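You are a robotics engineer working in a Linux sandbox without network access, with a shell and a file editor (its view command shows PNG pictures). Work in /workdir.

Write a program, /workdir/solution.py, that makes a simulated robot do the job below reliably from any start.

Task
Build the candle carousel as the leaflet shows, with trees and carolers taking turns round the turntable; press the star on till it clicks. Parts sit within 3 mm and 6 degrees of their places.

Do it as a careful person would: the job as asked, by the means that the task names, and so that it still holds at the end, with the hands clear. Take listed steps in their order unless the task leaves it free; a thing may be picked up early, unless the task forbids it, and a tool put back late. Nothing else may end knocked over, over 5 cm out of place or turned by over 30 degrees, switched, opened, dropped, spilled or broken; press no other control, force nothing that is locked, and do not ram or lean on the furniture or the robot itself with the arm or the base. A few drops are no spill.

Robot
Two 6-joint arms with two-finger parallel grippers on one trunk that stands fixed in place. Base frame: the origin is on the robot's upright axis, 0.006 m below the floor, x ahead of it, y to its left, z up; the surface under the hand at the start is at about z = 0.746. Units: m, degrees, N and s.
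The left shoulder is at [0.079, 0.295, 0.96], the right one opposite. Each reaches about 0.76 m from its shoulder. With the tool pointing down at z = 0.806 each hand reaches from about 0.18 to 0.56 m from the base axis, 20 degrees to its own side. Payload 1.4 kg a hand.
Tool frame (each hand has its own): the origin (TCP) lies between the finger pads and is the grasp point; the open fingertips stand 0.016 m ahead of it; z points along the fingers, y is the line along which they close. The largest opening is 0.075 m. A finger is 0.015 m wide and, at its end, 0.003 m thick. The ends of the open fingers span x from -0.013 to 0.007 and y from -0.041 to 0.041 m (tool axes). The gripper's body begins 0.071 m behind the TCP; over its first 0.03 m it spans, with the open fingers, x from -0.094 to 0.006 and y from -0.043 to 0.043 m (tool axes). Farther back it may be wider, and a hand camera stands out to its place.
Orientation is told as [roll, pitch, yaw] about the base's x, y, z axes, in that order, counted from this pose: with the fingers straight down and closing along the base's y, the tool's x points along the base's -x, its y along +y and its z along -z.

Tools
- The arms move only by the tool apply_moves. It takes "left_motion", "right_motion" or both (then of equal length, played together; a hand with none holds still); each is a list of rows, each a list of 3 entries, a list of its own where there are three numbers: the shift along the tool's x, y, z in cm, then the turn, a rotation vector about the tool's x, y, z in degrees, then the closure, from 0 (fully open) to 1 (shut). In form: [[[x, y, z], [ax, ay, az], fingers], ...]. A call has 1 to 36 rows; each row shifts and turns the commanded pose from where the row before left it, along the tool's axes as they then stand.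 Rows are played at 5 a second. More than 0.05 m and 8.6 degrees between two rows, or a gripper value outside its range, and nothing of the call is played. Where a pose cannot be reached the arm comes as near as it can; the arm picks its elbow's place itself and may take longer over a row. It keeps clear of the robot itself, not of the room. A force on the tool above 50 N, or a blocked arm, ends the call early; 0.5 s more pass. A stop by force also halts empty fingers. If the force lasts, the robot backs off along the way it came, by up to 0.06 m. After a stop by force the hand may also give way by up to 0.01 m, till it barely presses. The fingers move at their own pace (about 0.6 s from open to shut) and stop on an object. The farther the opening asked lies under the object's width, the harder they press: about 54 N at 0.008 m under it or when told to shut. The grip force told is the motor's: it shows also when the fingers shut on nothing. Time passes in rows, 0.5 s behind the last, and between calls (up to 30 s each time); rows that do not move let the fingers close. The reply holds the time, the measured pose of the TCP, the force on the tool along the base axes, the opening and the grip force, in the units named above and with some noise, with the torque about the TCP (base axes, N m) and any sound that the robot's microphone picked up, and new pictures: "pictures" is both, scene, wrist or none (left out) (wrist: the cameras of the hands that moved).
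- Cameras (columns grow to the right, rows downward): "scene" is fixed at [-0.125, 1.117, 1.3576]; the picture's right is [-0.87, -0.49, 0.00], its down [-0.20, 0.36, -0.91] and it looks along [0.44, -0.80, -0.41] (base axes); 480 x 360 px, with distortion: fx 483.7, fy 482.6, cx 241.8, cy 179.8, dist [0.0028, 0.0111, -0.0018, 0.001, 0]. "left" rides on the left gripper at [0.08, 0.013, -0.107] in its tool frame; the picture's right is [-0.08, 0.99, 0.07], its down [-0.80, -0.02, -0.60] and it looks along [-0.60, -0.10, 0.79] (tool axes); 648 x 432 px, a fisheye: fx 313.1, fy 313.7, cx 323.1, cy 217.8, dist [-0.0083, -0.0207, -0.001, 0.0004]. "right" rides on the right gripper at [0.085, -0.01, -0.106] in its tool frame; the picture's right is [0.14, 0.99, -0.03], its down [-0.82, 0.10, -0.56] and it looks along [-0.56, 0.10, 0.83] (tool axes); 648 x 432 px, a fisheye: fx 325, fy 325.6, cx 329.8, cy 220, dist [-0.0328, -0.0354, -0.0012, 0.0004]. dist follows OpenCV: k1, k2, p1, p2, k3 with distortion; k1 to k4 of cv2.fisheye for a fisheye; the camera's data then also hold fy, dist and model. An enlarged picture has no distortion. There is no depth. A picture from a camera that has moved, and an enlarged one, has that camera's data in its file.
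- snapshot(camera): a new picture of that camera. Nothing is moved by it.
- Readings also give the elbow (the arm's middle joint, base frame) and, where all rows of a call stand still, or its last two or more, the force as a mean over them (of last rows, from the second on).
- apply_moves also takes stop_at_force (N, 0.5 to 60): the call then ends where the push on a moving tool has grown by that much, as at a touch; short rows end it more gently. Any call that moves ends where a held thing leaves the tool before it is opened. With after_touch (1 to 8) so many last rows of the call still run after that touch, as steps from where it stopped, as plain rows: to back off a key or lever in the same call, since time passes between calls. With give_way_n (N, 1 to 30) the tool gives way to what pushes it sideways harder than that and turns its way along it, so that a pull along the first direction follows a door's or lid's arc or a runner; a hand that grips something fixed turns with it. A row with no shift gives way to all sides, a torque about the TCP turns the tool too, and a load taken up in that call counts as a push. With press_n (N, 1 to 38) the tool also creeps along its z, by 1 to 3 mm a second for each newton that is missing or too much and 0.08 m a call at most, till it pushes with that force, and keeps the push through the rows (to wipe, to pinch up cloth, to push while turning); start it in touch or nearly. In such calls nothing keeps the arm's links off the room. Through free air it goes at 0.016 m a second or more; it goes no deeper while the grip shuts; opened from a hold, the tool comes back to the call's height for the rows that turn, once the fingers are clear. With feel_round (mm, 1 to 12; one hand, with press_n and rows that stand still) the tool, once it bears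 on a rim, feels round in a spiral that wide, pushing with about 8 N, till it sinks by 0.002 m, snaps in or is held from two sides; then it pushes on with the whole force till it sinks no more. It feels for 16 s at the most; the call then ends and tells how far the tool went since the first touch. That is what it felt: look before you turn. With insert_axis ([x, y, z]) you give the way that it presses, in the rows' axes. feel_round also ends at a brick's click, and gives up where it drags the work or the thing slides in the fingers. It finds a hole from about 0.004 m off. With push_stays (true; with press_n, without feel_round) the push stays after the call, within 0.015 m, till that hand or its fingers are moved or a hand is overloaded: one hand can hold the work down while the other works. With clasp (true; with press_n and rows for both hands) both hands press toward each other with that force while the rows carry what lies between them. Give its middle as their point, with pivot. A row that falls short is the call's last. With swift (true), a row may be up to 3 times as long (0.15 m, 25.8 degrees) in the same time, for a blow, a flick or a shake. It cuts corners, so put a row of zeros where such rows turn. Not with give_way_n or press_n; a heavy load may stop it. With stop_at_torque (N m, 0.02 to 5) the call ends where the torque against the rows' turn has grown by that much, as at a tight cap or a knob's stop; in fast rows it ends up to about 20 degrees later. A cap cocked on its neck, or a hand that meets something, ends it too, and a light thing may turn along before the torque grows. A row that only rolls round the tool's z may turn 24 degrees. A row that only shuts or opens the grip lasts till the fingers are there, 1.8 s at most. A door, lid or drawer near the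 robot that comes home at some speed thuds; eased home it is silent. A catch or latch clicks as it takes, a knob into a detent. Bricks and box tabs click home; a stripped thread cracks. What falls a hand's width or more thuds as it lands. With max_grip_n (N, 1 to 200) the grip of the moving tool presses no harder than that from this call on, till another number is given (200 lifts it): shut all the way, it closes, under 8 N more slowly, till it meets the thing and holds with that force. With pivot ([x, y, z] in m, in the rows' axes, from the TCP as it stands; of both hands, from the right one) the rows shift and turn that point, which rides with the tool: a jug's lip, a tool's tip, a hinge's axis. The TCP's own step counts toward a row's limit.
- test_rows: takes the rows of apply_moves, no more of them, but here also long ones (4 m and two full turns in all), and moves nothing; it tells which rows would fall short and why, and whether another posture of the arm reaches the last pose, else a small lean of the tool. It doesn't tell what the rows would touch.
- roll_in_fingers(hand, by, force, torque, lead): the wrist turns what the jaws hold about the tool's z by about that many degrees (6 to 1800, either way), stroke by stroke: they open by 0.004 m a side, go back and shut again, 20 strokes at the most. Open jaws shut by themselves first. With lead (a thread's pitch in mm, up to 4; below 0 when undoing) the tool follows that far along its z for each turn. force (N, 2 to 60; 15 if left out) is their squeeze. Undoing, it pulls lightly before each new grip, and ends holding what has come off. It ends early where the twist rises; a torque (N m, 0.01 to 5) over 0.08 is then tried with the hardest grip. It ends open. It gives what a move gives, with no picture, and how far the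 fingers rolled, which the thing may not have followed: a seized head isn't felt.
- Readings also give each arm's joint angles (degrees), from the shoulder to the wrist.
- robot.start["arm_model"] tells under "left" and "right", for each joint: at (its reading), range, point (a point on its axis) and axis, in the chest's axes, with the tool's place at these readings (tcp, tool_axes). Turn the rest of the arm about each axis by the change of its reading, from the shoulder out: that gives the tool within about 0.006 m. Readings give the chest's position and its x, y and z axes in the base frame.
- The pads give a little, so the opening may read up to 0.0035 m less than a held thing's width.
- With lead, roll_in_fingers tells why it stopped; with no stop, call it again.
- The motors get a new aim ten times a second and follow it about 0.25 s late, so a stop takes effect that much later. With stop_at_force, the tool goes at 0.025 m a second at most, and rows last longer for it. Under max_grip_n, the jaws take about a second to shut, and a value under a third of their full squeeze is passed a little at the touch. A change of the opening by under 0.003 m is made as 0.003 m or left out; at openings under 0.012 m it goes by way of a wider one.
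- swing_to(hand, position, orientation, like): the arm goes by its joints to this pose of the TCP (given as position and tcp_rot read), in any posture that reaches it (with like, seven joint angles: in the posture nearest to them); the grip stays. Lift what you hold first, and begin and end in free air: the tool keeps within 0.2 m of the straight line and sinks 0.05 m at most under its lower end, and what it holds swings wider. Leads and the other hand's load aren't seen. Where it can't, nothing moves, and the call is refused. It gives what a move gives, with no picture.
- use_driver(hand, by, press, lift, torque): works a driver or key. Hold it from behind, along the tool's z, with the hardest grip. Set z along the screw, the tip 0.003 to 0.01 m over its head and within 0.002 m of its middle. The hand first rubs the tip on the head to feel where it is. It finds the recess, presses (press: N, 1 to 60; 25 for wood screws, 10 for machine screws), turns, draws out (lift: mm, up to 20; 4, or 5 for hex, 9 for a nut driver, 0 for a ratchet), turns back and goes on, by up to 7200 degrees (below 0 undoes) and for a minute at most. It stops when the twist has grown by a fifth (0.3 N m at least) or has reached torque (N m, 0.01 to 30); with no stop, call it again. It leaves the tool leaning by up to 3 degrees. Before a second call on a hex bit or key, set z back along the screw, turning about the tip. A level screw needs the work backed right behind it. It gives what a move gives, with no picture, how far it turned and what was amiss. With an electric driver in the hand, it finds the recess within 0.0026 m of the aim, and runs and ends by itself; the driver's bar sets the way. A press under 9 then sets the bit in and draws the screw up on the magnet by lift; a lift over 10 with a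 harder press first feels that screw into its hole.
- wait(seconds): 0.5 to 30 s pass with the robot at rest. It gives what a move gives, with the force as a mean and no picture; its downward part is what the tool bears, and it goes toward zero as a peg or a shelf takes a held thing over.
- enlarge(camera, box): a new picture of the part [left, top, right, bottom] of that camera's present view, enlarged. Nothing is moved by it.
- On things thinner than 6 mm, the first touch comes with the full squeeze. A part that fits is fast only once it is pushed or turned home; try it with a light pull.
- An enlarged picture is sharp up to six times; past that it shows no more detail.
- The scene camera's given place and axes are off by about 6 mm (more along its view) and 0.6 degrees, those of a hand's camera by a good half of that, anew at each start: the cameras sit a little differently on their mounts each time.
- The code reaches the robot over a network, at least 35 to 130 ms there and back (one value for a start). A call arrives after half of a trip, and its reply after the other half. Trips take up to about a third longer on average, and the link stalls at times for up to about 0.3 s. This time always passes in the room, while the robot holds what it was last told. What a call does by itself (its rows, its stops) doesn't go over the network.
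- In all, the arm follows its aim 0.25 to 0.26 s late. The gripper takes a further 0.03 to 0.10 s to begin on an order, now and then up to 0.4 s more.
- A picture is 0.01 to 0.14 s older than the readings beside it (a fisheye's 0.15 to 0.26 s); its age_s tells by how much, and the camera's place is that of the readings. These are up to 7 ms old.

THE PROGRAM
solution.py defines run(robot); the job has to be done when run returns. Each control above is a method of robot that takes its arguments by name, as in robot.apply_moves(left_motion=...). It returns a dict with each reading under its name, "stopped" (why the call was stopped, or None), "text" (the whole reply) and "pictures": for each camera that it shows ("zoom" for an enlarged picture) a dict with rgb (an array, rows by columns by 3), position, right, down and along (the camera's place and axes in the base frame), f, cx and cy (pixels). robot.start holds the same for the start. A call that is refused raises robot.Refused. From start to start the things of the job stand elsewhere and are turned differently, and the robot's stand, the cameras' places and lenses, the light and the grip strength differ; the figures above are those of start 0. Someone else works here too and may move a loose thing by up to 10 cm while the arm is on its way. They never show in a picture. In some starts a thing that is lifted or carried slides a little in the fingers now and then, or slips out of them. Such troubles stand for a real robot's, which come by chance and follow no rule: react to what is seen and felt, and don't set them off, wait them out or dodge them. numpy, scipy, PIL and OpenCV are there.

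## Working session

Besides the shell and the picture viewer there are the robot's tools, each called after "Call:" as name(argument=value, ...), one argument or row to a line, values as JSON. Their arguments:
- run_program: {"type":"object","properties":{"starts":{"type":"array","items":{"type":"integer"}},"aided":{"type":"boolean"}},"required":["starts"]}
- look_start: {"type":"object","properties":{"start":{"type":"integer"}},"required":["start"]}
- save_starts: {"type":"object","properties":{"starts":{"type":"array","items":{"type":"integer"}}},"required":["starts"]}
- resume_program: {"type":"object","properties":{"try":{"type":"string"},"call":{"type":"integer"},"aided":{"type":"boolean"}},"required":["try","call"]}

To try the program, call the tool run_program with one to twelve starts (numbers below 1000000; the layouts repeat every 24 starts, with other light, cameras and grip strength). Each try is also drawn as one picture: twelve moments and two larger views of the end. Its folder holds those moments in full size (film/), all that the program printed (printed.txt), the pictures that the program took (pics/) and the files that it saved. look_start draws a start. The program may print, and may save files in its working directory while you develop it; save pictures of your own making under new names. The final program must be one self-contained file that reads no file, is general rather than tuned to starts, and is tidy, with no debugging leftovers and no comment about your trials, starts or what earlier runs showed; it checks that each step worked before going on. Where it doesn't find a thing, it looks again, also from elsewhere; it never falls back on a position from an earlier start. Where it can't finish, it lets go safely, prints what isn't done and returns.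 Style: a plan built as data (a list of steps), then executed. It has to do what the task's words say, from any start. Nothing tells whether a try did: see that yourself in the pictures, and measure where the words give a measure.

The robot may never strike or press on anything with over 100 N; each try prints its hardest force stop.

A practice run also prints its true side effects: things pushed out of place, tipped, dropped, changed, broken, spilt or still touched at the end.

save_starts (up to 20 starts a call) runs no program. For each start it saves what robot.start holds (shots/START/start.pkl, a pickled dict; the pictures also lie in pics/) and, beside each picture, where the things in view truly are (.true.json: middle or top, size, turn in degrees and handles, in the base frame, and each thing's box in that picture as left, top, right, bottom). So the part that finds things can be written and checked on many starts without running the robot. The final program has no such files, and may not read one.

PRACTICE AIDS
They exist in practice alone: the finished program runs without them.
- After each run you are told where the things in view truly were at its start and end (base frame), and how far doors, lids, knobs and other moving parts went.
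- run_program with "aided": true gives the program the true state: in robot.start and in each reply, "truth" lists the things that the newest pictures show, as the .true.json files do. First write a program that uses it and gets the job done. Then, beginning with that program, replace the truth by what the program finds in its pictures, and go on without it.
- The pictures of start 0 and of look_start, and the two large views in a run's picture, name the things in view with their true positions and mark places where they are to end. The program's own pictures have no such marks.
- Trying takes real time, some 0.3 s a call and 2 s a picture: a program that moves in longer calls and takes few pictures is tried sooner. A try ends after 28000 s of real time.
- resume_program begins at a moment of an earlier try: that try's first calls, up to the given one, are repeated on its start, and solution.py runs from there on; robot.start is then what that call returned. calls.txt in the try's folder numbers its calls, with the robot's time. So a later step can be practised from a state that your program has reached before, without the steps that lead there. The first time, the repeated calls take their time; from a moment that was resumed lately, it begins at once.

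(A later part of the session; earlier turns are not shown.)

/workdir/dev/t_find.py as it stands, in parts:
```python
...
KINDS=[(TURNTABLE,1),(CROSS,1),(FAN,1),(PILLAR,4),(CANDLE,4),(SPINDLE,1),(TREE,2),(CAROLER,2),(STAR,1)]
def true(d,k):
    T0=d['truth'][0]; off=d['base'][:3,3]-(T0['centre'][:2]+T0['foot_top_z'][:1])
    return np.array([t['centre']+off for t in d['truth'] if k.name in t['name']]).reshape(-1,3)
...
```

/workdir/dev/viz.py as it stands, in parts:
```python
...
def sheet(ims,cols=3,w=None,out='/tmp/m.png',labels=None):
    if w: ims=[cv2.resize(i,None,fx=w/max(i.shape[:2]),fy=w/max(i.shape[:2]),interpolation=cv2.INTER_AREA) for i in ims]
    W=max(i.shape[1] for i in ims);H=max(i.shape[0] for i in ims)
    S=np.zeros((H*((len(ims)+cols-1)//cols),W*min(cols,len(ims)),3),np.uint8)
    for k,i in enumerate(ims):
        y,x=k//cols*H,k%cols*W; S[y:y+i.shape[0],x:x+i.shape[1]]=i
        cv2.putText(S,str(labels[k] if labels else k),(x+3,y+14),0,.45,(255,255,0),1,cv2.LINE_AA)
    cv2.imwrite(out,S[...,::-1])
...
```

```bash
cd /workdir && cat src/f_arms.py src/g_finding.py src/h_planning.py src/i_bench.py
```

```text
# ---------------------------------------------------------------- the arms

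WIDEST = 0.075
FINGER = np.array([[16, -5.3, 0, 3], [-8.2, -26.8, 0.6, 6.7], [-55, -66, 3.6, 25.7], [-66, -96, 3.6, 28]])
HAND_BALLS = np.array([(x, y, -80, 17) for x in (-4, -24, -44, -64, -84) for y in (-33, -11, 11, 33)]
                      + [(-44, 0, z, 36) for z in (-105, -135, -165, -195)]
                      + [(x, 0, -115, 13) for x in (0, 15, 30, 45, 60)]) * MM
LINK_BALLS = {0: [(0, 0, -60, 50), (10, 0, 0, 55)],
              1: [(0, 0, 55, 45), (0, 0, 110, 42), (0, 0, 160, 42), (0, 0, 210, 45), (0, 0, 264, 55)],
              2: [(x, 0, 60, 45) for x in (45, 95, 145, 195, 245)],
              3: [(40, 0, -20, 40), (68, 0, -74, 48)]}
SHELF = Body(None, [box((-80, 160), (-432, 432), (798, 862))])
STIFFNESS = np.array([80, 80, 80, 10, 10, 10])
FRICTION = np.array([0.12, 0.28, 0.26, 0.2, 0.14, 0.18]) * DEG
BACKLASH = np.array([0.14, 0, 0, 0, 0.07, 0.1]) * DEG
USUAL_ERRORS = np.array([0, 0, 0, 0, 0, 0, 0.8, 0.15]) * DEG
ERROR_SPREAD = np.array([0.5, 0.6, 0.8, 2.2, 2, 1.5, 0.4, 0.15]) * DEG


@lru_cache(64)
def finger_solids(opening_mm):
    """The fingers' three pieces each; the rows of FINGER are z, rear x, inner y and outer y."""
    return [Block([(x, side * (opening_mm / 2 + y), z) for z, rear, *faces in rows for x in (rear, 6.5) for y in faces])
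            for rows in zip(FINGER, FINGER[1:]) for side in (-1, 1)]


@lru_cache(64)
def finger_balls(opening_mm):
    balls = []
    for z in (13.5, 8, 2, -5, -13, -22, -33, -46, -62):
        rear, inner, outer = (np.interp(-z, -FINGER[:, 0], column) for column in FINGER.T[1:])
        radius = (outer - inner) / 2 + 0.8
        for x in np.linspace(rear + 0.7 * radius, 6.5 - 0.7 * radius, int((6.5 - rear) / (radius + 5)) + 1):
            balls += [(x, side * (opening_mm + inner + outer) / 2, z, radius) for side in (-1, 1)]
    return np.array(balls) * MM


class Arm:
    """One arm: its readings, its commands, and where its tool truly is.

    Joint angles are true ones unless they are called the motors'.
    """

    def __init__(self, robot, hand):
        self.robot, self.hand = robot, hand
        self.errors, self.drift = USUAL_ERRORS.copy(), np.zeros(6)
        self.held, self.heard = None, ""
        self.rubbing, self.play_taken = np.zeros(6), np.zeros(6)
        self.motors = self.motors_in(robot.start)
        self.read(robot.start)
        self.aim, self.asked_opening = self.motors, self.opening
        self.mount = inverse(tool_pose(hand, self.motors)) @ camera_pose(robot.start["pictures"][hand])

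    def wake(self):
        """Give the arm an aim that is known exactly, for all later rows to count from."""
        for shift in np.array([(0, 0, -8), (0, 0, 10), (15, 0, -20), (-15, 0, -30)]) * MM:
            position = self.robot.start[f"{self.hand}_position"] + shift
            with suppress(self.robot.Refused):
                self.read(self.robot.swing_to(hand=self.hand, position=position.tolist(), orientation=[0, 0, 0]))
                self.aim = joints_for(self.hand, pose(position, FINGERS_DOWN))[0]
                break

    def slack(self, motors):
        """What the true joint angles have over the motors': offsets and the wrist's droop."""
        result = np.zeros_like(motors) + self.errors[:6] + self.drift
        result[..., 3] -= self.errors[6] * np.sin(motors[..., 1:4].sum(-1))
        result[..., 4] -= self.errors[7] * np.tanh(motors[..., 4] / 0.15)
        return result

    def motors_in(self, reply):
        axes = Rotation.from_euler("xyz", reply[f"{self.hand}_tcp_rot"], degrees=True).as_matrix() @ FINGERS_DOWN
        return joints_for(self.hand, pose(reply[f"{self.hand}_position"], axes))[0]

    def note_motors(self, motors):
        self.play_taken = np.clip(self.play_taken + motors - self.motors, -BACKLASH, BACKLASH)
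        self.motors = motors

    def read(self, reply):
        self.note_motors(self.motors_in(reply))
        self.opening = reply[f"{self.hand}_opening"]
        self.force = np.array(reply[f"{self.hand}_contact_force"])
        self.refresh()

    def refresh(self):
        self.joints = self.motors + self.slack(self.motors) - self.play_taken
        self.tool = Frame(tool_pose(self.hand, self.joints))
        if self.held:
            self.held.parent = self.tool

    def trust_tool(self):
        """Take the tool's frame, as a fit has left it, to be true."""
        joints = joints_for(self.hand, self.tool.world)[0]
        self.drift, self.joints = self.drift + joints - self.joints, joints

    def solve(self, tools):
        """Joint angles for tool poses, and the room (rad) that is left to the end of the arm's range."""
        joints, stretch = joints_for(self.hand, tools)
        motors = joints - self.slack(joints)
        room = np.minimum(motors - JOINT_RANGE[:, 0], JOINT_RANGE[:, 1] - motors).min(-1)
        return joints, np.minimum(room, stretch)

    def hand_balls(self, opening):
        camera = np.r_[place(self.mount, [0, 0, -0.012]), 0.026]
        return np.r_[finger_balls(round(opening / MM)), HAND_BALLS, [camera]]

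    def balls(self, joints, opening, links=(2, 3)):
        """Centres and radii of balls round the hand and these links."""
        frames = forward(self.hand, joints)
        sets = [(6, self.hand_balls(opening))] + [(k, np.array(LINK_BALLS[k]) * MM) for k in links]
        centres = np.concatenate([place(frames[..., k, :, :], balls[:, :3]) for k, balls in sets], -2)
        return centres, np.concatenate([balls[:, 3] for _, balls in sets])

    def own_gap(self, joints):
        """How far the fingertips and the camera stay from the arm's own foot and upper arm."""
        frames = forward(self.hand, joints)
        tips = place(frames[..., 6, :, :], [self.mount[:3, 3], (0, 0.03, 0), (0, -0.03, 0)])
        gaps = []
        for k in (0, 1):
            balls = np.array(LINK_BALLS[k]) * MM
            centres = place(frames[..., k, :, :], balls[:, :3])
            gaps.append((norm(tips[..., None, :] - centres[..., None, :, :]) - balls[:, 3]).min((-1, -2)))
        return np.minimum(*gaps) - 0.03

    def bulk(self, joints=None, opening=None):
        joints = self.joints if joints is None else joints
        return Body(None, [Balls(*self.balls(joints, opening or self.opening, LINK_BALLS))])

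    def gripper(self):
        solids = finger_solids(round(self.opening / MM, 1)) + [box((-98, 10), (-70, 70), (-100, -60))]
        return Body(None, solids, parent=self.tool)

    def picture(self, points=None):
        """A picture from the hand's camera; with points, an enlarged one that just takes them in."""
        camera = Frame(self.mount, self.tool)
        if points is None:
            data = self.robot.snapshot(camera=self.hand)["pictures"][self.hand]
        else:
            whole = Picture(self.robot.start["pictures"][self.hand], camera)
            pixels = whole.pixels(points)
            side = int(np.clip(np.ptp(pixels, axis=0).max(), 108, 400))
            corner = np.clip((pixels.max(0) + pixels.min(0) - side) / 2, 0, whole.size - 1 - side).astype(int)
            window = [*corner.tolist(), *(corner + side).tolist()]
            data = self.robot.enlarge(camera=self.hand, box=window)["pictures"]["zoom"]
        return Picture(data, camera, [self.gripper(), SHELF])

    def play(self, aims, **options):
        """Send the motors to these joint angles, one row each."""
        tools = tool_pose(self.hand, np.r_[[self.aim], aims])
        closure = float(np.clip(1 - self.asked_opening / WIDEST, 0, 1))
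        rows = [[(100 * step[:3, 3]).tolist(), (turn_of(step[:3, :3]) / DEG).tolist(), closure]
                for step in inverse(tools[:-1]) @ tools[1:]]
        for first in range(0, len(rows), 36):
            reply = self.robot.apply_moves(**{f"{self.hand}_motion": rows[first:first + 36]}, **options)
            for aim in aims[first:first + 36]:
                rubbing = np.clip(self.rubbing + aim - self.aim, -FRICTION, FRICTION)
                self.note_motors(self.motors + (aim - rubbing) - (self.aim - self.rubbing))
                self.aim, self.rubbing = aim, rubbing
            self.read(reply)
            self.heard += reply["text"]
            if reply["stopped"]:
                self.aim = self.motors
                raise Trouble(f"the {self.hand} arm was stopped: {reply['stopped']}")

    def follow(self, *legs, speed=0.22, rest=0):
        """Go along legs of motor angles, each begun and ended gently."""
        aims = [self.aim]
        for leg in legs:
            corners = np.r_[aims[-1:], np.atleast_2d(leg)]
            fine = np.concatenate([np.linspace(a, b, 12) for a, b in zip(corners, corners[1:])])
            tools = tool_pose(self.hand, fine)
            steps = inverse(tools[:-1]) @ tools[1:]
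            rows = np.maximum(norm(steps[:, :3, 3]), 0.31 * norm(turn_of(steps[:, :3, :3]))) / (speed / 5)
            rows = np.r_[0, np.cumsum(rows + 1e-9)]
            shares = np.r_[0.45, np.ones(int(np.ceil(max(rows[-1] - 0.9, 0)))), 0.45]
            marks = np.cumsum(shares) * rows[-1] / shares.sum()
            aims += list(np.stack([np.interp(marks, rows, column) for column in fine.T], 1))
        self.play(np.array(aims[1:] + aims[-1:] * rest))

    def motors_for(self, joints):
        return joints - self.slack(joints - self.slack(joints))

    def go(self, *stations, speed=0.22, rest=1):
        self.follow(*self.motors_for(np.array(stations)), speed=speed, rest=rest)

    def aim_for(self, change):
        """The aim that changes the true joint angles by so much, friction and backlash allowed for."""
        way, share = np.sign(change), ramp(np.abs(change), 0.02 * DEG, 0.08 * DEG)
        return self.aim + change + share * (way * (FRICTION + BACKLASH) - self.rubbing - self.play_taken)

    def home_in(self, goal, point=(0, 0, 0), tolerance=0.7 * MM, tries=4):
        """Correct the aim till a point of the tool is where it would be at the goal."""
        weights = 1 / np.array([0.25 * MM, 0.25 * MM, 0.6 * MM, 0.2 * DEG, 0.2 * DEG, 0.2 * DEG])
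        for _ in range(tries):
            miss = twist_between(self.tool.world @ pose(point), goal @ pose(point))
            if norm(miss * weights) < tolerance * weights[0]:
                break
            effect = weights[:, None] * jacobian(self.hand, self.joints, place(self.tool.world, point))
            change = np.linalg.solve(effect.T @ effect + np.eye(6) / (1.0 * DEG) ** 2, effect.T @ (weights * miss))
            self.play(self.aim_for(change)[None])

    def set_fingers(self, opening, **options):
        self.asked_opening = opening
        self.play(self.aim[None], **options)


# ---------------------------------------------------------------- finding things

FAINTLY_SEEN = 0.36


def paint_score(pictures, marks, poses, scale):
    """How well the pictures show a part's colours at each of these poses."""
    result = np.zeros(len(poses))
    for mark in marks:
        for sign, spots in ((1, mark.inside * MM * scale), (-1, mark.outside * MM * scale)):
            amount, seen = 0, 0.15 * max(len(spots), 1)
            for picture in pictures:
                side = unit(np.cross(poses[:, :3, 2], picture.camera.position - poses[:, :3, 3]))
                steps = np.stack([np.cross(side, poses[:, :3, 2]), side], 1)
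                values, weights = picture.sample(mark.colour, place(poses, spots[:, :3]) + spots[:, 3:] @ steps)
                amount, seen = amount + values.sum(1), seen + weights.sum(1)
            result += sign * amount / seen
    return result / len(marks)


def peaks(points, scores, apart, count):
    """Indices of the best scores whose points keep apart from each other."""
    scores, found = scores.copy(), []
    while len(found) < count and len(scores) and scores.max() > -np.inf:
        found.append(int(scores.argmax()))
        scores[norm(points - points[found[-1]]) < apart] = -np.inf
    return found


def spot_base(picture, base):
    """Put the base where a picture of a roughly known camera shows it; gives the share of its edges seen."""
    x, y, z = grid(np.arange(0.25, 0.75, 0.008), np.arange(-0.35, 0.35, 0.008), base.position[2:])
    spots = np.c_[x, y, z]
    best = (0.99 * FAINTLY_SEEN, base.world)
    for k in peaks(spots, paint_score([picture], BASE.marks, pose(spots), base.scale), 0.06, 3):
        trials = []
        for yaw in np.arange(0, 90, 9) * DEG:
            base.world = pose(spots[k]) @ spun(yaw)
            fit = Fit([picture], [base], {base: leeway(base, (0.02, 0.02, 0), 0)}).seek(picture, [base], 20 * MM)
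            trials.append((fit.score, base.world))
        for _, base.world in sorted(trials, key=lambda trial: -trial[0])[:3]:
            fit = Fit([picture], [base], {base: leeway(base, 12 * MM, 3 * DEG)})
            fit.settle(8 * MM, 6 * MM, 4 * MM, 3 * MM, 2 * MM, 2 * MM)
            best = max(best, (fit.support(base), base.world), key=lambda trial: trial[0])
        if best[0] > 0.55:
            break
    base.world = best[1]
    return best[0]


@lru_cache(None)
def ways_to_rest(kind):
    """Sets of poses in which a part rests on a level top, with the middle of its first mark over the origin."""
    step, sets = min(15 * DEG, kind.period / 12), []
    spins = np.arange(0, kind.period, 90 * DEG if kind is STAR else step) if kind in (STAR, CROSS) else np.zeros(1)
    for lean, yaws in [(0, [0])] + [(kind.fallen, np.arange(0, 360, 15))] * bool(kind.fallen):
        yaw, spin = grid(np.multiply(yaws, DEG), spins)
        poses = spun(yaw) @ pitched(lean) @ spun(spin)
        key = place(poses, kind.marks[0].inside[:, :3]).mean(1) * MM
        lowest = place(poses, Body(kind, kind.solids).corners)[..., 2].min(1)
        sets.append((shifted(poses, -np.c_[key[:, :2], lowest]), key[0, 2] - lowest[0]))
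    return sets


def likely_poses(pictures, kind, spots, scale, count):
    """For the places whose colours are most like a part's: the score, and a few poses that may be its own."""
    poses = [np.zeros((0, 4, 4))]
    for rests, height in ways_to_rest(kind):
        amount, seen = np.sum([p.sample(kind.marks[0].colour, spots + height * UP) for p in pictures], 0)
        share = amount / (seen + 0.6)
        best = np.argsort(-share)[:min(15000 // len(rests), (share > 0.25).sum())]
        poses.append((pose(spots[best])[:, None] @ rests).reshape(-1, 4, 4))
    poses = np.concatenate(poses)
    scores = paint_score(pictures, kind.marks, poses, scale)
    middles, found = place(poses, kind.solids[0].middle[None])[:, 0], []
    for k in peaks(middles, scores, 0.022, count):
        near = np.flatnonzero((norm(middles - middles[k]) < 0.022) & (scores > scores[k] - 0.2))
        found.append((scores[k], poses[near[peaks(poses[near, :3, 2], scores[near], 0.3 if kind is TURNTABLE else 0.9, 3)]]))
    return found


# ---------------------------------------------------------------- room to move

WIDE_BERTH = 0.04
TRAVEL_GAP = 0.018
JOINT_PACE = np.array([1.6, 1.4, 1.1, 1.1, 1.2, 1.3])


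def travel_time(a, b):
    return norm((a - b) * JOINT_PACE)


class Space:
    """What an arm has to keep clear of."""

    def __init__(self, arm, floor, bodies):
        self.arm, self.floor = arm, floor
        self.bodies = [(body, *body.bounds()) for body in bodies]

    def gaps(self, centres, radii, limit=WIDE_BERTH):
        """The least distance, up to limit, of each set of balls from the bodies."""
        x, y, z = points = np.ascontiguousarray(centres.reshape(-1, 3).T)
        radii = np.broadcast_to(radii, centres.shape[:-1]).ravel()
        free = np.minimum(radii + limit, z - self.floor)
        for body, low, high in self.bodies:
            near = np.flatnonzero((z - free < high[2]) & (y + free > low[1]) & (y - free < high[1]))
            near = near[(x[near] + free[near] > low[0]) & (x[near] - free[near] < high[0])]
            if len(near):
                free[near] = body.distance(points[:, near].T, free[near])
        return (free - radii).reshape(centres.shape[:-1]).min(-1)

    def clearance(self, joints, opening, limit=WIDE_BERTH, load=None):
        """The arm's least gap in each posture; load gives points of a held part in the tool's frame."""
        centres, radii = self.arm.balls(joints, opening)
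        if load is not None:
            centres = np.concatenate([centres, place(tool_pose(self.arm.hand, joints), load)], -2)
            radii = np.r_[radii, np.full(len(load), 2 * MM)]
        return np.minimum(self.gaps(centres, radii, limit), self.arm.own_gap(joints))

    def route(self, goal, opening, load=None):
        """Stations on a clear way from where the arm is to the goal."""
        ends = np.array([self.arm.joints, goal])
        end_gaps = self.clearance(ends, opening, TRAVEL_GAP, load)

        def clear(path):
            needed = (end_gaps - 2 * MM + 0.04 * travel_time(path[:, None], ends)).min(1)
            return self.clearance(path, opening, TRAVEL_GAP, load) >= np.minimum(needed, TRAVEL_GAP - MM)

        random = np.random.default_rng(0)
        shares = np.clip(random.uniform(-0.5, 1.5, (240, 1)) + random.normal(0, 0.25, (240, 6)), 0, 1)
        lift, bend = random.uniform(0, 0.7, 240), random.uniform(-1.2, 0.6, 240)
        nodes = ends[0] + shares * (goal - ends[0])
        nodes[:, 1:4] += lift[:, None] * np.c_[-np.ones(240), -bend, 1 + bend]
        nodes = nodes[self.arm.solve(tool_pose(self.arm.hand, nodes))[1] > 0]
        nodes = np.r_[ends, nodes[clear(nodes)]]
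        costs, checked = travel_time(nodes[:, None], nodes) + 0.3, set()
        for _ in range(150):
            before = dijkstra(costs, indices=0, return_predecessors=True)[1]
            stations = [1]
            while stations[0] > 0:
                stations.insert(0, before[stations[0]])
            if stations[0] < 0:
                break
            for a, b in sorted(set(zip(stations, stations[1:])) - checked):
                if not clear(np.linspace(nodes[a], nodes[b], int(35 * travel_time(nodes[a], nodes[b])) + 3)).all():
                    alike = np.outer(*(np.exp(-travel_time(nodes, nodes[k]) / 0.2) for k in (a, b)))
                    costs += 0.5 * alike
                    costs[a, b] = np.inf
                    break
                checked.add((a, b))
            else:
                return nodes[stations[1:]]
        raise Trouble(f"the {self.arm.hand} arm has no clear way")

    def viewpoints(self, target, distances):
        """Clear postures in which the camera has a target beside the fingers, and the camera's places."""
        yaw, tilt, distance = grid(np.arange(-180, 180, 15) * DEG, np.arange(-10, 71, 10) * DEG, distances)
        tools = hand_pose(target, yaw, tilt)
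        tools = tools @ pose(-place(self.arm.mount, np.outer(distance, unit([0, -0.3, 1]))))
        joints, room = self.arm.solve(tools)
        good = np.flatnonzero(room > 0.06)
        good = good[self.clearance(joints[good], WIDEST) > 0.025]
        return joints[good], (tools[good] @ self.arm.mount)[:, :3, 3]


# ---------------------------------------------------------------- getting to know the bench

ROUND_THE_BASE = [box((125, 900), (-900, 900), (0, 170), spun(angle)) for angle in np.arange(4) * 90 * DEG]


class Bench:
    """The arms and all that is known about the things on the table."""

    def __init__(self, robot):
        self.robot = robot
        self.arms = [Arm(robot, hand) for hand in HANDS]
        self.table, self.scale = 0.74, 1.0
        self.base = Body(BASE, BASE.solids, local=pose((0.48, 0, self.table)))
        self.things = []
        self.unknown = [Body(None, [box((0, 1000), (-800, 800), (700, 915))])]

    def other(self, arm):
        return self.arms[arm is self.arms[0]]

    def space(self, arm, without=(), alone=False):
        bodies = [thing for thing in self.things if thing not in without and thing is not arm.held]
        return Space(arm, self.table, bodies + self.unknown + [SHELF] + ([] if alone else [self.other(arm).bulk()]))

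    def travel(self, arm, goal):
        arm.go(*self.space(arm).route(goal, max(arm.opening, arm.asked_opening)))

    def stand_by(self, arm, opening=WIDEST):
        side, arm.asked_opening = np.sign(SHOULDER[arm.hand][1]), opening
        goal = arm.solve(hand_pose((0.36, side * 0.27, 1.01), -side * 35 * DEG, 20 * DEG))[0]
        if travel_time(goal, arm.joints) > 0.1:
            self.travel(arm, goal)

    def view_from_elsewhere(self, arm, target, distances, earlier):
        """Take the arm to a view of the target that differs from the earlier postures."""
        arm.asked_opening = WIDEST
        joints, eyes = self.space(arm).viewpoints(target, distances)
        if not len(joints):
            raise Trouble(f"the {arm.hand} arm has no place to look from")
        blocker, around = self.other(arm).bulk(), target + np.r_[ring_of(6, 0.08), [UP * 0]]
        hidden = np.array([(blocker.hides(around, eye) | SHELF.hides(around, eye)).mean() for eye in eyes])
        novelty = np.minimum(travel_time(joints[:, None], np.array(earlier)).min(1), 2.2) if len(earlier) else 0
        merit = novelty - 4 * hidden + 5 * np.minimum(unit(eyes - target)[:, 2], 0.7) - 4 * norm(eyes - target)
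        self.travel(arm, joints[np.argmax(merit - 0.3 * travel_time(joints, arm.joints))])

    def find_mount(self, arm):
        """Find where the camera sits by the look of the fingers."""
        picture = arm.picture(place(arm.tool.world, np.array([(0, -45, 35), (0, 45, 35), (6, 0, -50)]) * MM))
        fingers = Body(None, picture.screens[0].solids[:4], parent=arm.tool)
        picture.screens = []
        fit = Fit([picture], [fingers], {picture.camera: leeway(picture.camera, 3.5 * MM, 0.3 * DEG)})
        fit.seek(picture, [fingers], 9 * MM).settle(4 * MM, 3 * MM, 2 * MM, 1 * MM, 0.5 * MM)
        if fit.support(fingers) > 0.3:
            arm.mount = picture.camera.local
        return fit.support(fingers)

    def sight_base(self, arm, reach):
        """The base's pose in the camera's frame, as if of nominal size, or None."""
        base = Body(BASE, BASE.solids, self.scale, self.base.world)
        picture = arm.picture(base.point(ring_of(8, 125) + 15 * UP))
        fit = Fit([picture], [base], {base: leeway(base, 10 * MM, 3 * DEG)}, [self.other(arm).bulk()])
        fit.seek(picture, [base], reach).settle(6 * MM, 4 * MM, 3 * MM, 2 * MM, MM, MM)
        if fit.support(base) > 0.45:
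            seen = inverse(picture.camera.world) @ base.world
            return arm, arm.motors - arm.play_taken, pose(seen[:3, 3] / self.scale, seen[:3, :3])
        return None

    def calibrate(self, sightings, mounts):
        """Find the joints' errors, the kit's size and the base's place that explain the sightings."""
        def adopt(values):
            for arm, mount, own in zip(self.arms, mounts, values[5:].reshape(2, -1)):
                arm.errors = USUAL_ERRORS + own[:8] * ERROR_SPREAD
                arm.mount = nudged(pose(), own[8:] * np.repeat([0.6 * MM, 0.35 * DEG], 3)) @ mount
            self.scale = self.base.scale = 1 + 0.05 * values[4]
            self.table = 0.74 + 0.012 * values[2]
            self.base.world = pose((*values[:2], self.table)) @ spun(10 * values[3])

        def misfit(values):
            adopt(values)
            twists = []
            for arm, motors, seen in sightings:
                camera = tool_pose(arm.hand, motors + arm.slack(motors)) @ arm.mount
                base = camera @ pose(seen[:3, 3] * self.scale, seen[:3, :3])
                twists += [(base[:3, 3] - self.base.position) / MM, base[:2, 2] / (0.25 * DEG),
                           [wrap(yaw_of(base) - 10 * values[3], BASE.period) / (0.25 * DEG)]]
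            return np.concatenate(twists + [values])

        guess = np.r_[self.base.position[:2], 0, yaw_of(self.base.world) / 10, np.zeros(29)]
        result = least_squares(misfit, guess, method="lm", max_nfev=4 * 34)
        adopt(result.x)
        for arm in self.arms:
            arm.refresh()
        return result.fun

    def get_bearings(self):
        """Find the base, and learn from views of it where the hands and their cameras truly are."""
        for arm in self.arms:
            arm.wake()
        for arm in self.arms:
            self.stand_by(arm, 0.03)
        for arm in self.arms:
            self.find_mount(arm)
        mounts, sightings = [arm.mount for arm in self.arms], []
        for arm in self.arms[::-1]:
            self.stand_by(self.other(arm))
            postures, count = [], 0
            while count < 5:
                if len(postures) > 10:
                    raise Trouble("the base was not found")
                if postures:
                    aside = np.array([0.03, 0.13 * (-1) ** len(postures), 0]) * (count < 3)
                    self.view_from_elsewhere(arm, self.base.position + aside, np.arange(0.2, 0.5, 0.04), postures)
                postures.append(arm.joints)
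                if not count and spot_base(arm.picture(), self.base) < FAINTLY_SEEN:
                    continue
                sighting = self.sight_base(arm, 30 * MM)
                if sighting:
                    count += 1
                    sightings.append(sighting)
                    self.calibrate(sightings, mounts)
                if count > 2:
                    self.things, self.unknown = [self.base], [Body(None, ROUND_THE_BASE, parent=self.base)]
```

```bash
cd /workdir && cat solution.py; for f in load harness fake viz mk_survey t_find truth jl; do echo "### $f"; cat dev/$f.py; done
```

```text
import sys; sys.path.insert(0,'/workdir/dev')
from load import *
from harness import Recorder
def run(robot):
    robot=Recorder(robot); B=Bench(robot)
    B.get_bearings()
    R=spun(wrap(yaw_of(B.base.world),np.pi/2)); P=[]
    for a,side in zip(B.arms,(1,-1)):
        e=[]; B.stand_by(B.other(a))
        for off in ([-.14,.32,.02],[-.05,.3,.02],[-.14,.2,.02]):
            B.view_from_elsewhere(a,B.base.position+place(R,np.multiply(off,[1,side,1])),(.34,.38,.42,.46),e); e.append(a.joints); P.append(a.picture())
### load
import glob,sys,pickle,json,time,os
for _f in sorted(glob.glob('/workdir/src/*.py')): exec(compile(open(_f).read(),_f,'exec'))
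np.set_printoptions(precision=2,suppress=True,linewidth=170)
### harness
"""Recording and replaying of robot calls."""
import pickle,glob,time,os,numpy as np,cv2
def strip(r):
    r=dict(r); r['pictures']={c:{k:v for k,v in d.items() if k!='rgb'} for c,d in r['pictures'].items()}; return r
class Recorder:
    def __init__(s,robot):
        s._r=robot; s.start=robot.start; s.Refused=robot.Refused; s._f=open('rec.pkl','wb'); s.n=0; s.t=0; s.last=robot.start; s.truth=robot.start.get('truth'); s._put('start',{},robot.start)
    def _put(s,n,k,r): pickle.dump((n,k,r if isinstance(r,str) else strip(r),time.time(),time.process_time()),s._f); s._f.flush()
    def __getattr__(s,name):
        def f(**k):
            s.n+=1
            try: r=getattr(s._r,name)(**k)
            except s.Refused as e: s._put(name,k,str(e)); raise
            s._put(name,k,r)
            if 'left_position' in r: s.last=r; s.t=r['time']
            return r
        return f
def read_log(run):
    d=sorted(glob.glob(f'/workdir/runs/{run}*'))[0]; out=[]
    with open(d+'/rec.pkl','rb') as f:
        while True:
            try: out.append(pickle.load(f))
            except (EOFError,pickle.UnpicklingError): break
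    files={}
    for p in sorted(glob.glob(d+'/pics/*.png'),key=lambda p:int(os.path.basename(p).split('_')[0])): files.setdefault(os.path.basename(p)[:-4].split('_')[1],[]).append(p)
    for n,k,r,*_ in out:
        if not isinstance(r,str):
            for c,pic in r['pictures'].items(): pic['file']=files[c].pop(0) if files.get(c) else None
    return out
class End(BaseException): pass
class Replay:
    class Refused(Exception): pass
    def __init__(s,run,until=None):
        s.log=read_log(run); s.n=0; s.t=0; s.start=s.last=s._load(s.log[0][2]); s.until=until or len(s.log)-1; s.truth=s.start.get('truth')
    def _load(s,r):
        r=dict(r); r['pictures']={c:dict(d,rgb=cv2.imread(d['file'])[...,::-1].copy()) for c,d in r['pictures'].items()}; return r
    def __getattr__(s,name):
        def f(**k):
            if s.n>=s.until: raise End()
            s.n+=1; n,kk,r,*_=s.log[s.n]
            if n!=name: print('DIVERGED at',s.n,n,name); raise End()
            if isinstance(r,str): raise s.Refused(r)
            if 'left_position' in r: s.last=r; s.t=r['time']
            return s._load(r)
        return f
### fake
"""A robot that only has kinematics."""
from load import *
class Fake:
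    class Refused(Exception): pass
    def __init__(s,start):
        s.start=pickle.load(open(f'/workdir/shots/{start}/start.pkl','rb')); s.last=dict(s.start); s.t=0; s.n=0; s.pics=0
        s.aim={h:pose(s.start[h+'_position'],Rotation.from_euler('xyz',s.start[h+'_tcp_rot'],degrees=True).as_matrix()@FINGERS_DOWN) for h in HANDS}; s.trail=[]
    def apply_moves(s,**k):
        s.n+=1
        for h in HANDS:
            for sh,rv,g in k.get(h+'_motion',[]):
                assert norm(sh)<=5 and norm(rv)<=8.6,(sh,rv)
                s.aim[h]=s.aim[h]@pose(np.array(sh)/100,turn(np.array(rv)*DEG)); s.last[h+'_opening']=.075*(1-g); s.t+=.2
            s.last[h+'_position']=s.aim[h][:3,3]; s.last[h+'_tcp_rot']=Rotation.from_matrix(s.aim[h][:3,:3]@FINGERS_DOWN).as_euler('xyz',degrees=True)
        s.t+=.6; return dict(s.last)
### viz
from load import *
def draw(pic,bodies,others=(),up=1,gain=None,crop=False):
    im=pic.rgb.astype(np.float32); g=gain or min(2.5,200/np.percentile(im,98)); im=np.clip(im*g,0,255).astype(np.uint8)
    im=cv2.resize(im,None,fx=up,fy=up,interpolation=cv2.INTER_CUBIC); allp=[]
    for b in bodies:
        t=Trace(pic,b,list(bodies)+list(others),spacing=5/up)
        for p,s in zip(t.pixels,t.support()):
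            q=(p+.5)*up-.5; allp.append(q)
            cv2.circle(im,(int(q[0]*16),int(q[1]*16)),12,(0,255,255) if s>.4 else (60,60,255),-1,cv2.LINE_AA,4)
    if crop and allp:
        a=np.maximum(np.min(allp,0)-25,0).astype(int); b=(np.max(allp,0)+25).astype(int); im=im[a[1]:b[1],a[0]:b[0]]
    return im
def sheet(ims,cols=3,w=None,out='/tmp/m.png',labels=None):
    if w: ims=[cv2.resize(i,None,fx=w/max(i.shape[:2]),fy=w/max(i.shape[:2]),interpolation=cv2.INTER_AREA) for i in ims]
    W=max(i.shape[1] for i in ims);H=max(i.shape[0] for i in ims)
    S=np.zeros((H*((len(ims)+cols-1)//cols),W*min(cols,len(ims)),3),np.uint8)
    for k,i in enumerate(ims):
        y,x=k//cols*H,k%cols*W; S[y:y+i.shape[0],x:x+i.shape[1]]=i
        cv2.putText(S,str(labels[k] if labels else k),(x+3,y+14),0,.45,(255,255,0),1,cv2.LINE_AA)
    cv2.imwrite(out,S[...,::-1])
def read_tool(r,h): return pose(r[h+'_position'],Rotation.from_euler('xyz',r[h+'_tcp_rot'],degrees=True).as_matrix()@FINGERS_DOWN)
def xviews(run):
    log=pickle.load(open(f'/workdir/runs/{run}/log.pkl','rb')); out=[]; last=None; cams={}
    for i,(name,k,r,cmd) in enumerate(log):
        if 'left_position' in r: last=r; cams={}
        for c,d in r['pictures'].items():
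            h=k['camera'] if c=='zoom' else c
            if h=='scene': continue
            if h not in cams: cams[h]=Frame(camera_pose(d))
            p=Picture(d,cams[h]); p.hand=h; p.call=i; p.reading=last; p.told=camera_pose(d); p.tool=read_tool(last,h); p.cmd=cmd; p.zoom=c=='zoom'; out.append(p)
    return log,out
class PairFit(Fit):
    def __init__(s,pairs,loose,others=()):
        super().__init__([],[],loose,others); s.pairs=pairs
    def trace(s,reach):
        s.traces=[t for t in (Trace(p,b,s.others) for p,b in s.pairs) if len(t.points)>3]
        for t in s.traces: t.match(reach)
        return bool(s.traces)
def fit_shape(make,par,free,items,reaches=(1.5*MM,1*MM,.6*MM,.4*MM,.4*MM),sig=1.0,others=()):
    """items: list of (pairs of picture and body, loose dict). make(par, body)."""
    par=dict(par); p0=dict(par)
    for reach in reaches:
        n=len(free); H=np.eye(n)/sig**2; g=-np.array([par[k]-p0[k] for k in free])/sig**2; back=[]
        for pairs,loose in items:
            for pic,body in pairs: body.solids=make(par,body)
            F=PairFit(pairs,loose,others).settle(reach); A=[];B=[];R=[];W=[]
            for pic,body in pairs:
                step=max(4*pic.grain(body.position),.3*MM); eye=pic.camera.position; sol=body.solids
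                P,D,O=body.outline(eye,step); seen=pic.shows(P+SKIN*O,[body]+list(others))
                if seen.sum()<5: continue
                t=Trace(pic,body); t.local=place(inverse(body.world),P[seen]); t.directions=D[seen]@body.world[:3,:3]; t.update(); t.match(reach)
                J=[]
                for k in free:
                    body.solids=make({**par,k:par[k]+1e-5},body); Q=body.outline(eye,step)[0]
                    J.append(((Q-P)[seen]*t.pull).sum(1)/1e-5 if len(Q)==len(P) and np.abs(Q-P).max()<1e-5 else np.zeros(seen.sum()))
                body.solids=sol; wd=max(t.reach*.35,.7)
                b=t.weights*np.exp(-.5*(t.offsets/wd)**2); tot=b.sum(1)+1e-9
                A.append(np.array(J).T); B.append(np.einsum('ni,nik->nk',t.pull,F.motion(t.points,body,pic.camera))); R.append(t.offsets[np.arange(len(b)),b.argmax(1)]); W.append(tot/(tot+.15)/(2*wd)**2)
            if not A: continue
            A,B,R,W=map(np.concatenate,(A,B,R,W)); BB=np.linalg.inv((B.T*W)@B+np.eye(B.shape[1])); AB=(A.T*W)@B
            H+=(A.T*W)@A-AB@BB@AB.T; g+=(A.T*W)@R-AB@BB@((B.T*W)@R); back.append((F,BB,AB,(B.T*W)@R))
        d=np.linalg.solve(H,g)
        for k,v in zip(free,d): par[k]+=v
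        for F,BB,AB,b in back: F.apply(BB@(b-AB.T@d))
    sd=np.sqrt(np.diag(np.linalg.inv(H)))
    for pairs,_ in items:
        for pic,body in pairs: body.solids=make(par,body)
    print(','.join(f'{k}={par[k]:.2f}'+('?' if s>.15 else '') for k,s in zip(free,sd)))
    return par
U=np.array([MM]*3+[DEG]*3)
from harness import *
def load_run(run):
    r=Replay(run); B=Bench(r)
    if r.log[1][0]=='swing_to' and not hasattr(Arm,'wake'):
        for a in B.arms: a.read(r.swing_to()); a.aim=a.motors
    B.get_bearings(); P={}
    for i in range(r.n+1,len(r.log)):
        n,k,rep,*_=r.log[i]
        if 'left_position' in rep:
            for a in B.arms:
                if a.hand+'_motion' in k: a.read(rep)
        else:
            a=B.arms[k['camera']=='right']; d=list(r._load(rep)['pictures'].values())[0]
            P[i]=Picture(d,Frame(a.mount,a.tool),[a.gripper(),SHELF]); P[i].hand=a.hand
    return B,P,r
### mk_survey
from viz import *
import sys
out={}
if os.path.exists('survey.pkl'): out=pickle.load(open('survey.pkl','rb'))
for run in sys.argv[1:]:
    try: B,P,r=load_run(run)
    except End: print(run,'failed'); continue
    out[run]=dict(P=list(P.values()),base=B.base.world,scale=B.scale,table=B.table,truth=r.truth,arms=[(a.errors,a.mount) for a in B.arms]); print(run,len(P))
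pickle.dump(out,open('survey.pkl','wb'))
### t_find
from viz import *
D=pickle.load(open('survey.pkl','rb'))
KINDS=[(TURNTABLE,1),(CROSS,1),(FAN,1),(PILLAR,4),(CANDLE,4),(SPINDLE,1),(TREE,2),(CAROLER,2),(STAR,1)]
def true(d,k):
    T0=d['truth'][0]; off=d['base'][:3,3]-(T0['centre'][:2]+T0['foot_top_z'][:1])
    return np.array([t['centre']+off for t in d['truth'] if k.name in t['name']]).reshape(-1,3)
if __name__=='__main__':
  for run,d in D.items():
    x,y=grid(np.arange(.13,.68,.004),np.arange(-.6,.6,.004)); spots=np.c_[x,y,x*0+d['table']+.004]; spots=spots[norm(spots-d['base'][:3,3])>.11]; print(run); t0=time.time()
    for k,n in KINDS:
        f=likely_poses(d['P'],k,spots,d['scale'],n+1); T=true(d,k)
        print(k.name[:4],' '.join(f"{s:.2f}/{min(99,norm(T-place(P[0],k.solids[0].middle)).min()*1000) if len(T) else 0:.0f}" for s,P in f),end=' | ')
    print(round(time.time()-t0,1))
    for p in d['P']: p.cache={}
### truth
import json,glob,numpy as np
def truth(s):
    out={}
    for f in glob.glob(f'/workdir/shots/{s}/pics/*.true.json'):
        for t in json.load(open(f))['things']:
            t=dict(t); t.pop('box',None)
            out[(t['name'],tuple(t.get('centre',t.get('top'))))]=t
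    return list(out.values())
if __name__=='__main__':
    import collections
    by=collections.defaultdict(list)
    for s in range(40):
        for t in truth(s): by[t['name']].append((s,t))
    for n,l in by.items():
        c=np.array([t['centre'] for s,t in l]); sz=np.array([t['size'] for s,t in l])
        print(n,len(l),'c',c.min(0),c.max(0),'size',sz.min(0),sz.max(0),'tilt',[(s,t['tilt']) for s,t in l if t['tilt']], set(k for s,t in l for k in t))
    for s,t in by['carousel base']: print(s,t['centre'],t['size'],t['yaw'],t['foot_top_z'])
### jl
from viz import *
def joint_log(run,h):
    L=read_log(run); aim=None; out=[]
    for n,k,r,*_ in L:
        if isinstance(r,str): continue
        if n=='swing_to' and k['hand']==h: aim=pose(k['position'],Rotation.from_euler('xyz',k['orientation'],degrees=True).as_matrix()@FINGERS_DOWN)
        if n=='apply_moves' and h+'_motion' in k and aim is not None:
            A=[]
            for sh,rv,g in k[h+'_motion']: aim=aim@pose(np.array(sh)/100,turn(np.array(rv)*DEG)); A.append(joints_for(h,aim)[0])
            out.append((np.array(A),joints_for(h,read_tool(r,h))[0],r))
    return out
```

```bash
cd /workdir/dev && time python mk_survey.py 014_start{12..23} 2>&1 | tail -15
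```

```text
014_start12 6
014_start13 6
014_start14 6
014_start15 6
014_start16 6
014_start17 6
014_start18 6
014_start19 6
014_start20 6
014_start21 6
014_start22 6
014_start23 6
real	1m29.105s
user	1m31.421s
sys	0m5.603s
```

View /workdir/start0/pics/000_scene.png

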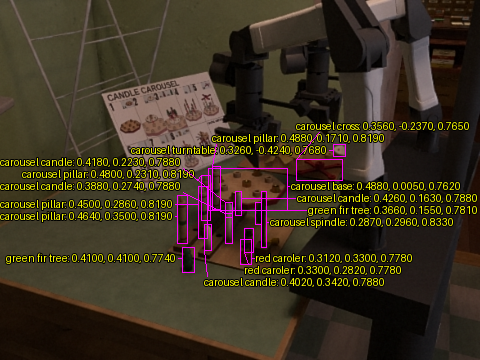

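```bash
cd /workdir/dev && cat > v1.py <<'E'
from viz import *
D=pickle.load(open('survey.pkl','rb'))
d=D[sys.argv[1]]
sheet([p.rgb for p in d['P']],cols=3)
for t in d['truth']: print(t)
E
python v1.py 014_start20 | cut -c1-220
```

```text
{'name': 'carousel base', 'centre': [0.402, 0.081, 0.759], 'size': [0.216, 0.216, 0.033], 'yaw': -89.0, 'tilt': 0, 'foot_top_z': [0.743, 0.776]}
{'name': 'carousel turntable', 'centre': [0.275, -0.292, 0.772], 'size': [0.098, 0.098, 0.044], 'yaw': -81.0, 'tilt': 0, 'foot_top_z': [0.75, 0.794]}
{'name': 'green fir tree', 'centre': [0.333, 0.517, 0.754], 'size': [0.025, 0.025, 0.058], 'yaw': -3.0, 'tilt': 96, 'foot_top_z': [0.736, 0.772]}
{'name': 'red caroler', 'centre': [0.225, 0.503, 0.754], 'size': [0.022, 0.022, 0.052], 'yaw': 0.0, 'tilt': 90, 'foot_top_z': [0.739, 0.768]}
{'name': 'green fir tree', 'centre': [0.164, 0.478, 0.771], 'size': [0.025, 0.025, 0.058], 'yaw': 151.0, 'tilt': 0, 'foot_top_z': [0.743, 0.8]}
{'name': 'red caroler', 'centre': [0.285, 0.326, 0.775], 'size': [0.022, 0.022, 0.052], 'yaw': 169.0, 'tilt': 0, 'foot_top_z': [0.749, 0.801]}
{'name': 'carousel pillar', 'centre': [0.418, 0.427, 0.816], 'size': [0.018, 0.018, 0.134], 'yaw': -152.0, 'tilt': 0, 'foot_top_z': [0.749, 0.883]}
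{'name': 'carousel candle', 'centre': [0.355, 0.426, 0.785], 'size': [0.015, 0.015, 0.072], 'yaw': 132.0, 'tilt': 0, 'foot_top_z': [0.749, 0.821]}
{'name': 'carousel pillar', 'centre': [0.419, 0.366, 0.816], 'size': [0.018, 0.018, 0.134], 'yaw': -137.0, 'tilt': 0, 'foot_top_z': [0.749, 0.883]}
{'name': 'carousel candle', 'centre': [0.356, 0.365, 0.785], 'size': [0.015, 0.015, 0.072], 'yaw': 121.0, 'tilt': 0, 'foot_top_z': [0.749, 0.821]}
{'name': 'carousel pillar', 'centre': [0.42, 0.306, 0.816], 'size': [0.018, 0.018, 0.134], 'yaw': 15.0, 'tilt': 0, 'foot_top_z': [0.749, 0.883]}
{'name': 'carousel candle', 'centre': [0.357, 0.305, 0.785], 'size': [0.015, 0.015, 0.072], 'yaw': 160.0, 'tilt': 0, 'foot_top_z': [0.749, 0.821]}
{'name': 'carousel pillar', 'centre': [0.421, 0.245, 0.816], 'size': [0.018, 0.018, 0.134], 'yaw': -89.0, 'tilt': 0, 'foot_top_z': [0.749, 0.883]}
{'name': 'carousel candle', 'centre': [0.358, 0.244, 0.785], 'size': [0.015, 0.015, 0.072], 'yaw': -89.0, 'tilt': 0, 'foot_top_z': [0.749, 0.821]}
{'name': 'carousel cross', 'centre': [0.227, -0.162, 0.762], 'size': [0.125, 0.123, 0.025], 'yaw': 101.0, 'tilt': 0, 'foot_top_z': [0.749, 0.774]}
{'name': 'carousel spindle', 'centre': [0.234, 0.393, 0.831], 'size': [0.008, 0.008, 0.163], 'yaw': -63.0, 'tilt': 0, 'foot_top_z': [0.749, 0.912]}
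```

View /tmp/m.png

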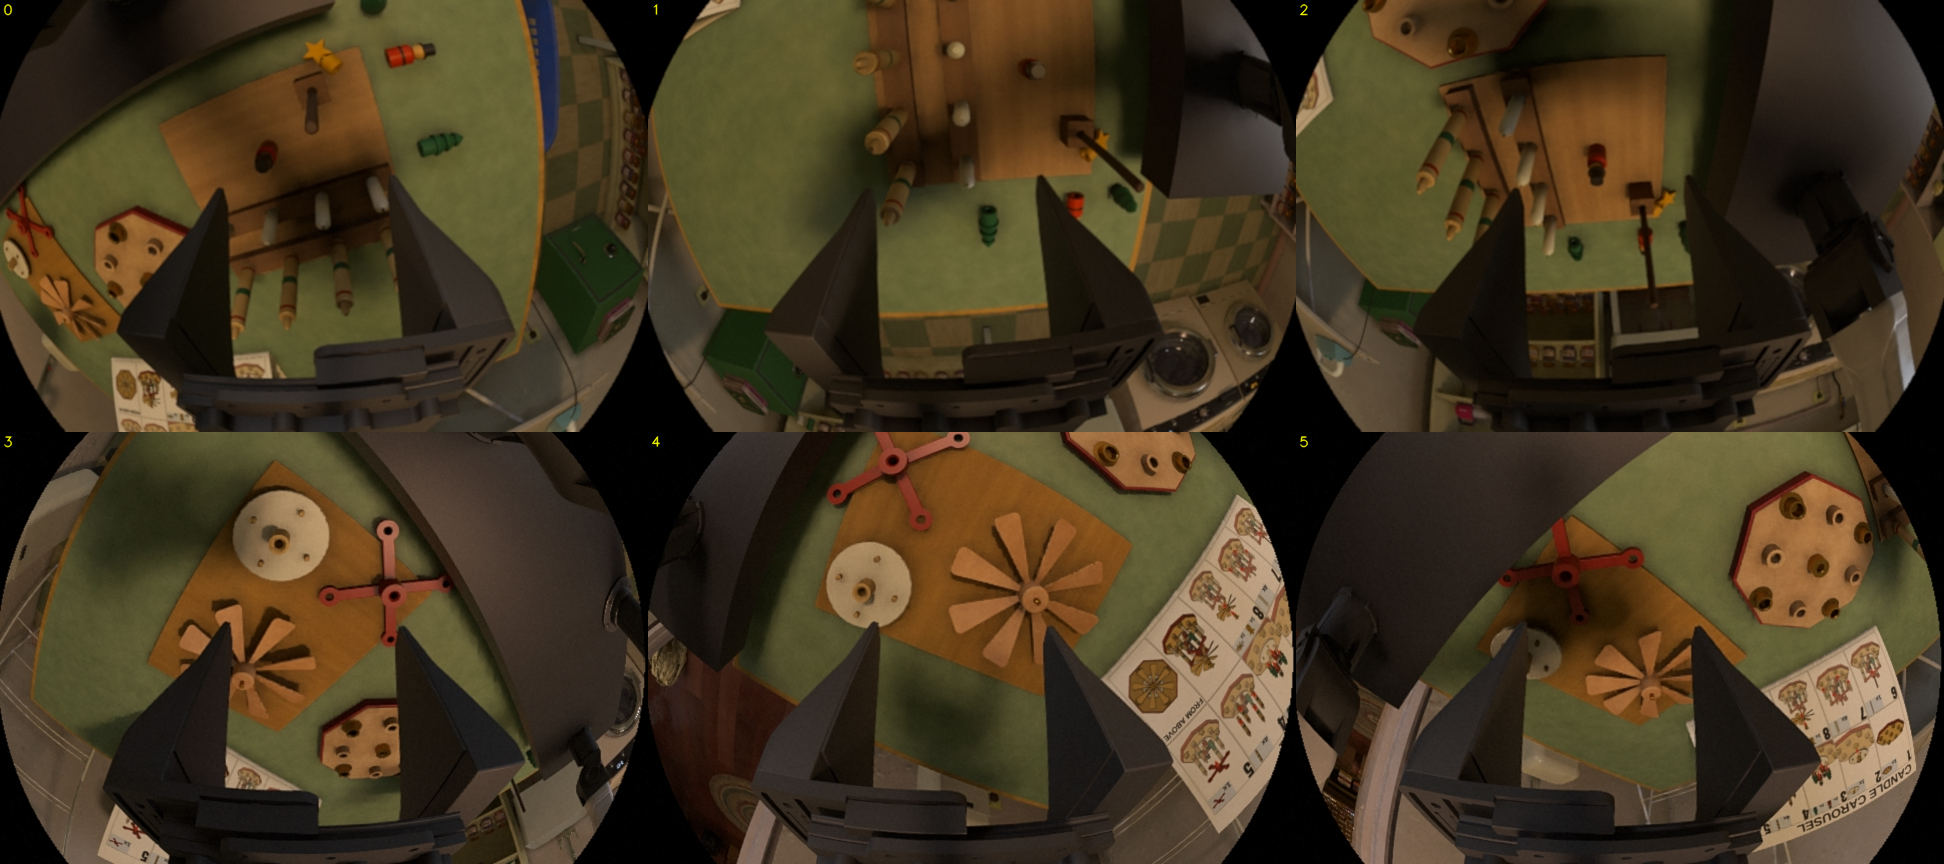

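```bash
cd /workdir && ls runs/014_start20 runs/014_start20/pics | head -40; cd dev; cat > v2.py <<'E'
from t_find import *
for run,d in D.items():
    print(run,' '.join(f"{k.name[:4]}{len(true(d,k))}" for k,n in KINDS if len(true(d,k))<n))
E
python v2.py
```

```text
runs/014_start20:
calls.txt
film
film.png
pics
printed.txt
rec.pkl
solution.py

runs/014_start20/pics:
000_left.json
000_left.png
000_right.json
000_right.png
000_scene.json
000_scene.png
006_zoom.json
006_zoom.png
007_zoom.json
007_zoom.png
008_right.json
008_right.png
009_zoom.json
009_zoom.png
011_zoom.json
011_zoom.png
014_zoom.json
014_zoom.png
016_zoom.json
016_zoom.png
019_zoom.json
019_zoom.png
021_left.json
021_left.png
022_zoom.json
022_zoom.png
025_zoom.json
025_zoom.png
028_zoom.json
028_zoom.png
011_start0 fan0 star0
011_start1 fan0 star0
011_start2 fan0 star0
011_start3 fan0 star0
011_start4 fan0 star0
011_start5 fan0 star0
011_start6 fan0 star0
011_start8 fan0 star0
011_start9 fan0 star0
011_start10 fan0 star0
011_start11 fan0 star0
014_start12 fan0 star0
014_start13 fan0 star0
014_start14 fan0 star0
014_start15 fan0 star0
014_start16 fan0 star0
014_start17 fan0 star0
014_start18 fan0 star0
014_start19 fan0 star0
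014_start20 fan0 star0
014_start21 fan0 star0
014_start22 fan0 star0
014_start23 fan0 star0
```

```bash
cd /workdir/dev && cat > v3.py <<'E'
from t_find import *
ims=[];L=[]
for run,d in D.items():
    ims.append(d['P'][int(sys.argv[1])].rgb[:330,80:570]); L.append(run[4:])
sheet(ims,cols=5,w=390,labels=L)
E
python v3.py 1
```

```text
(no output)
```

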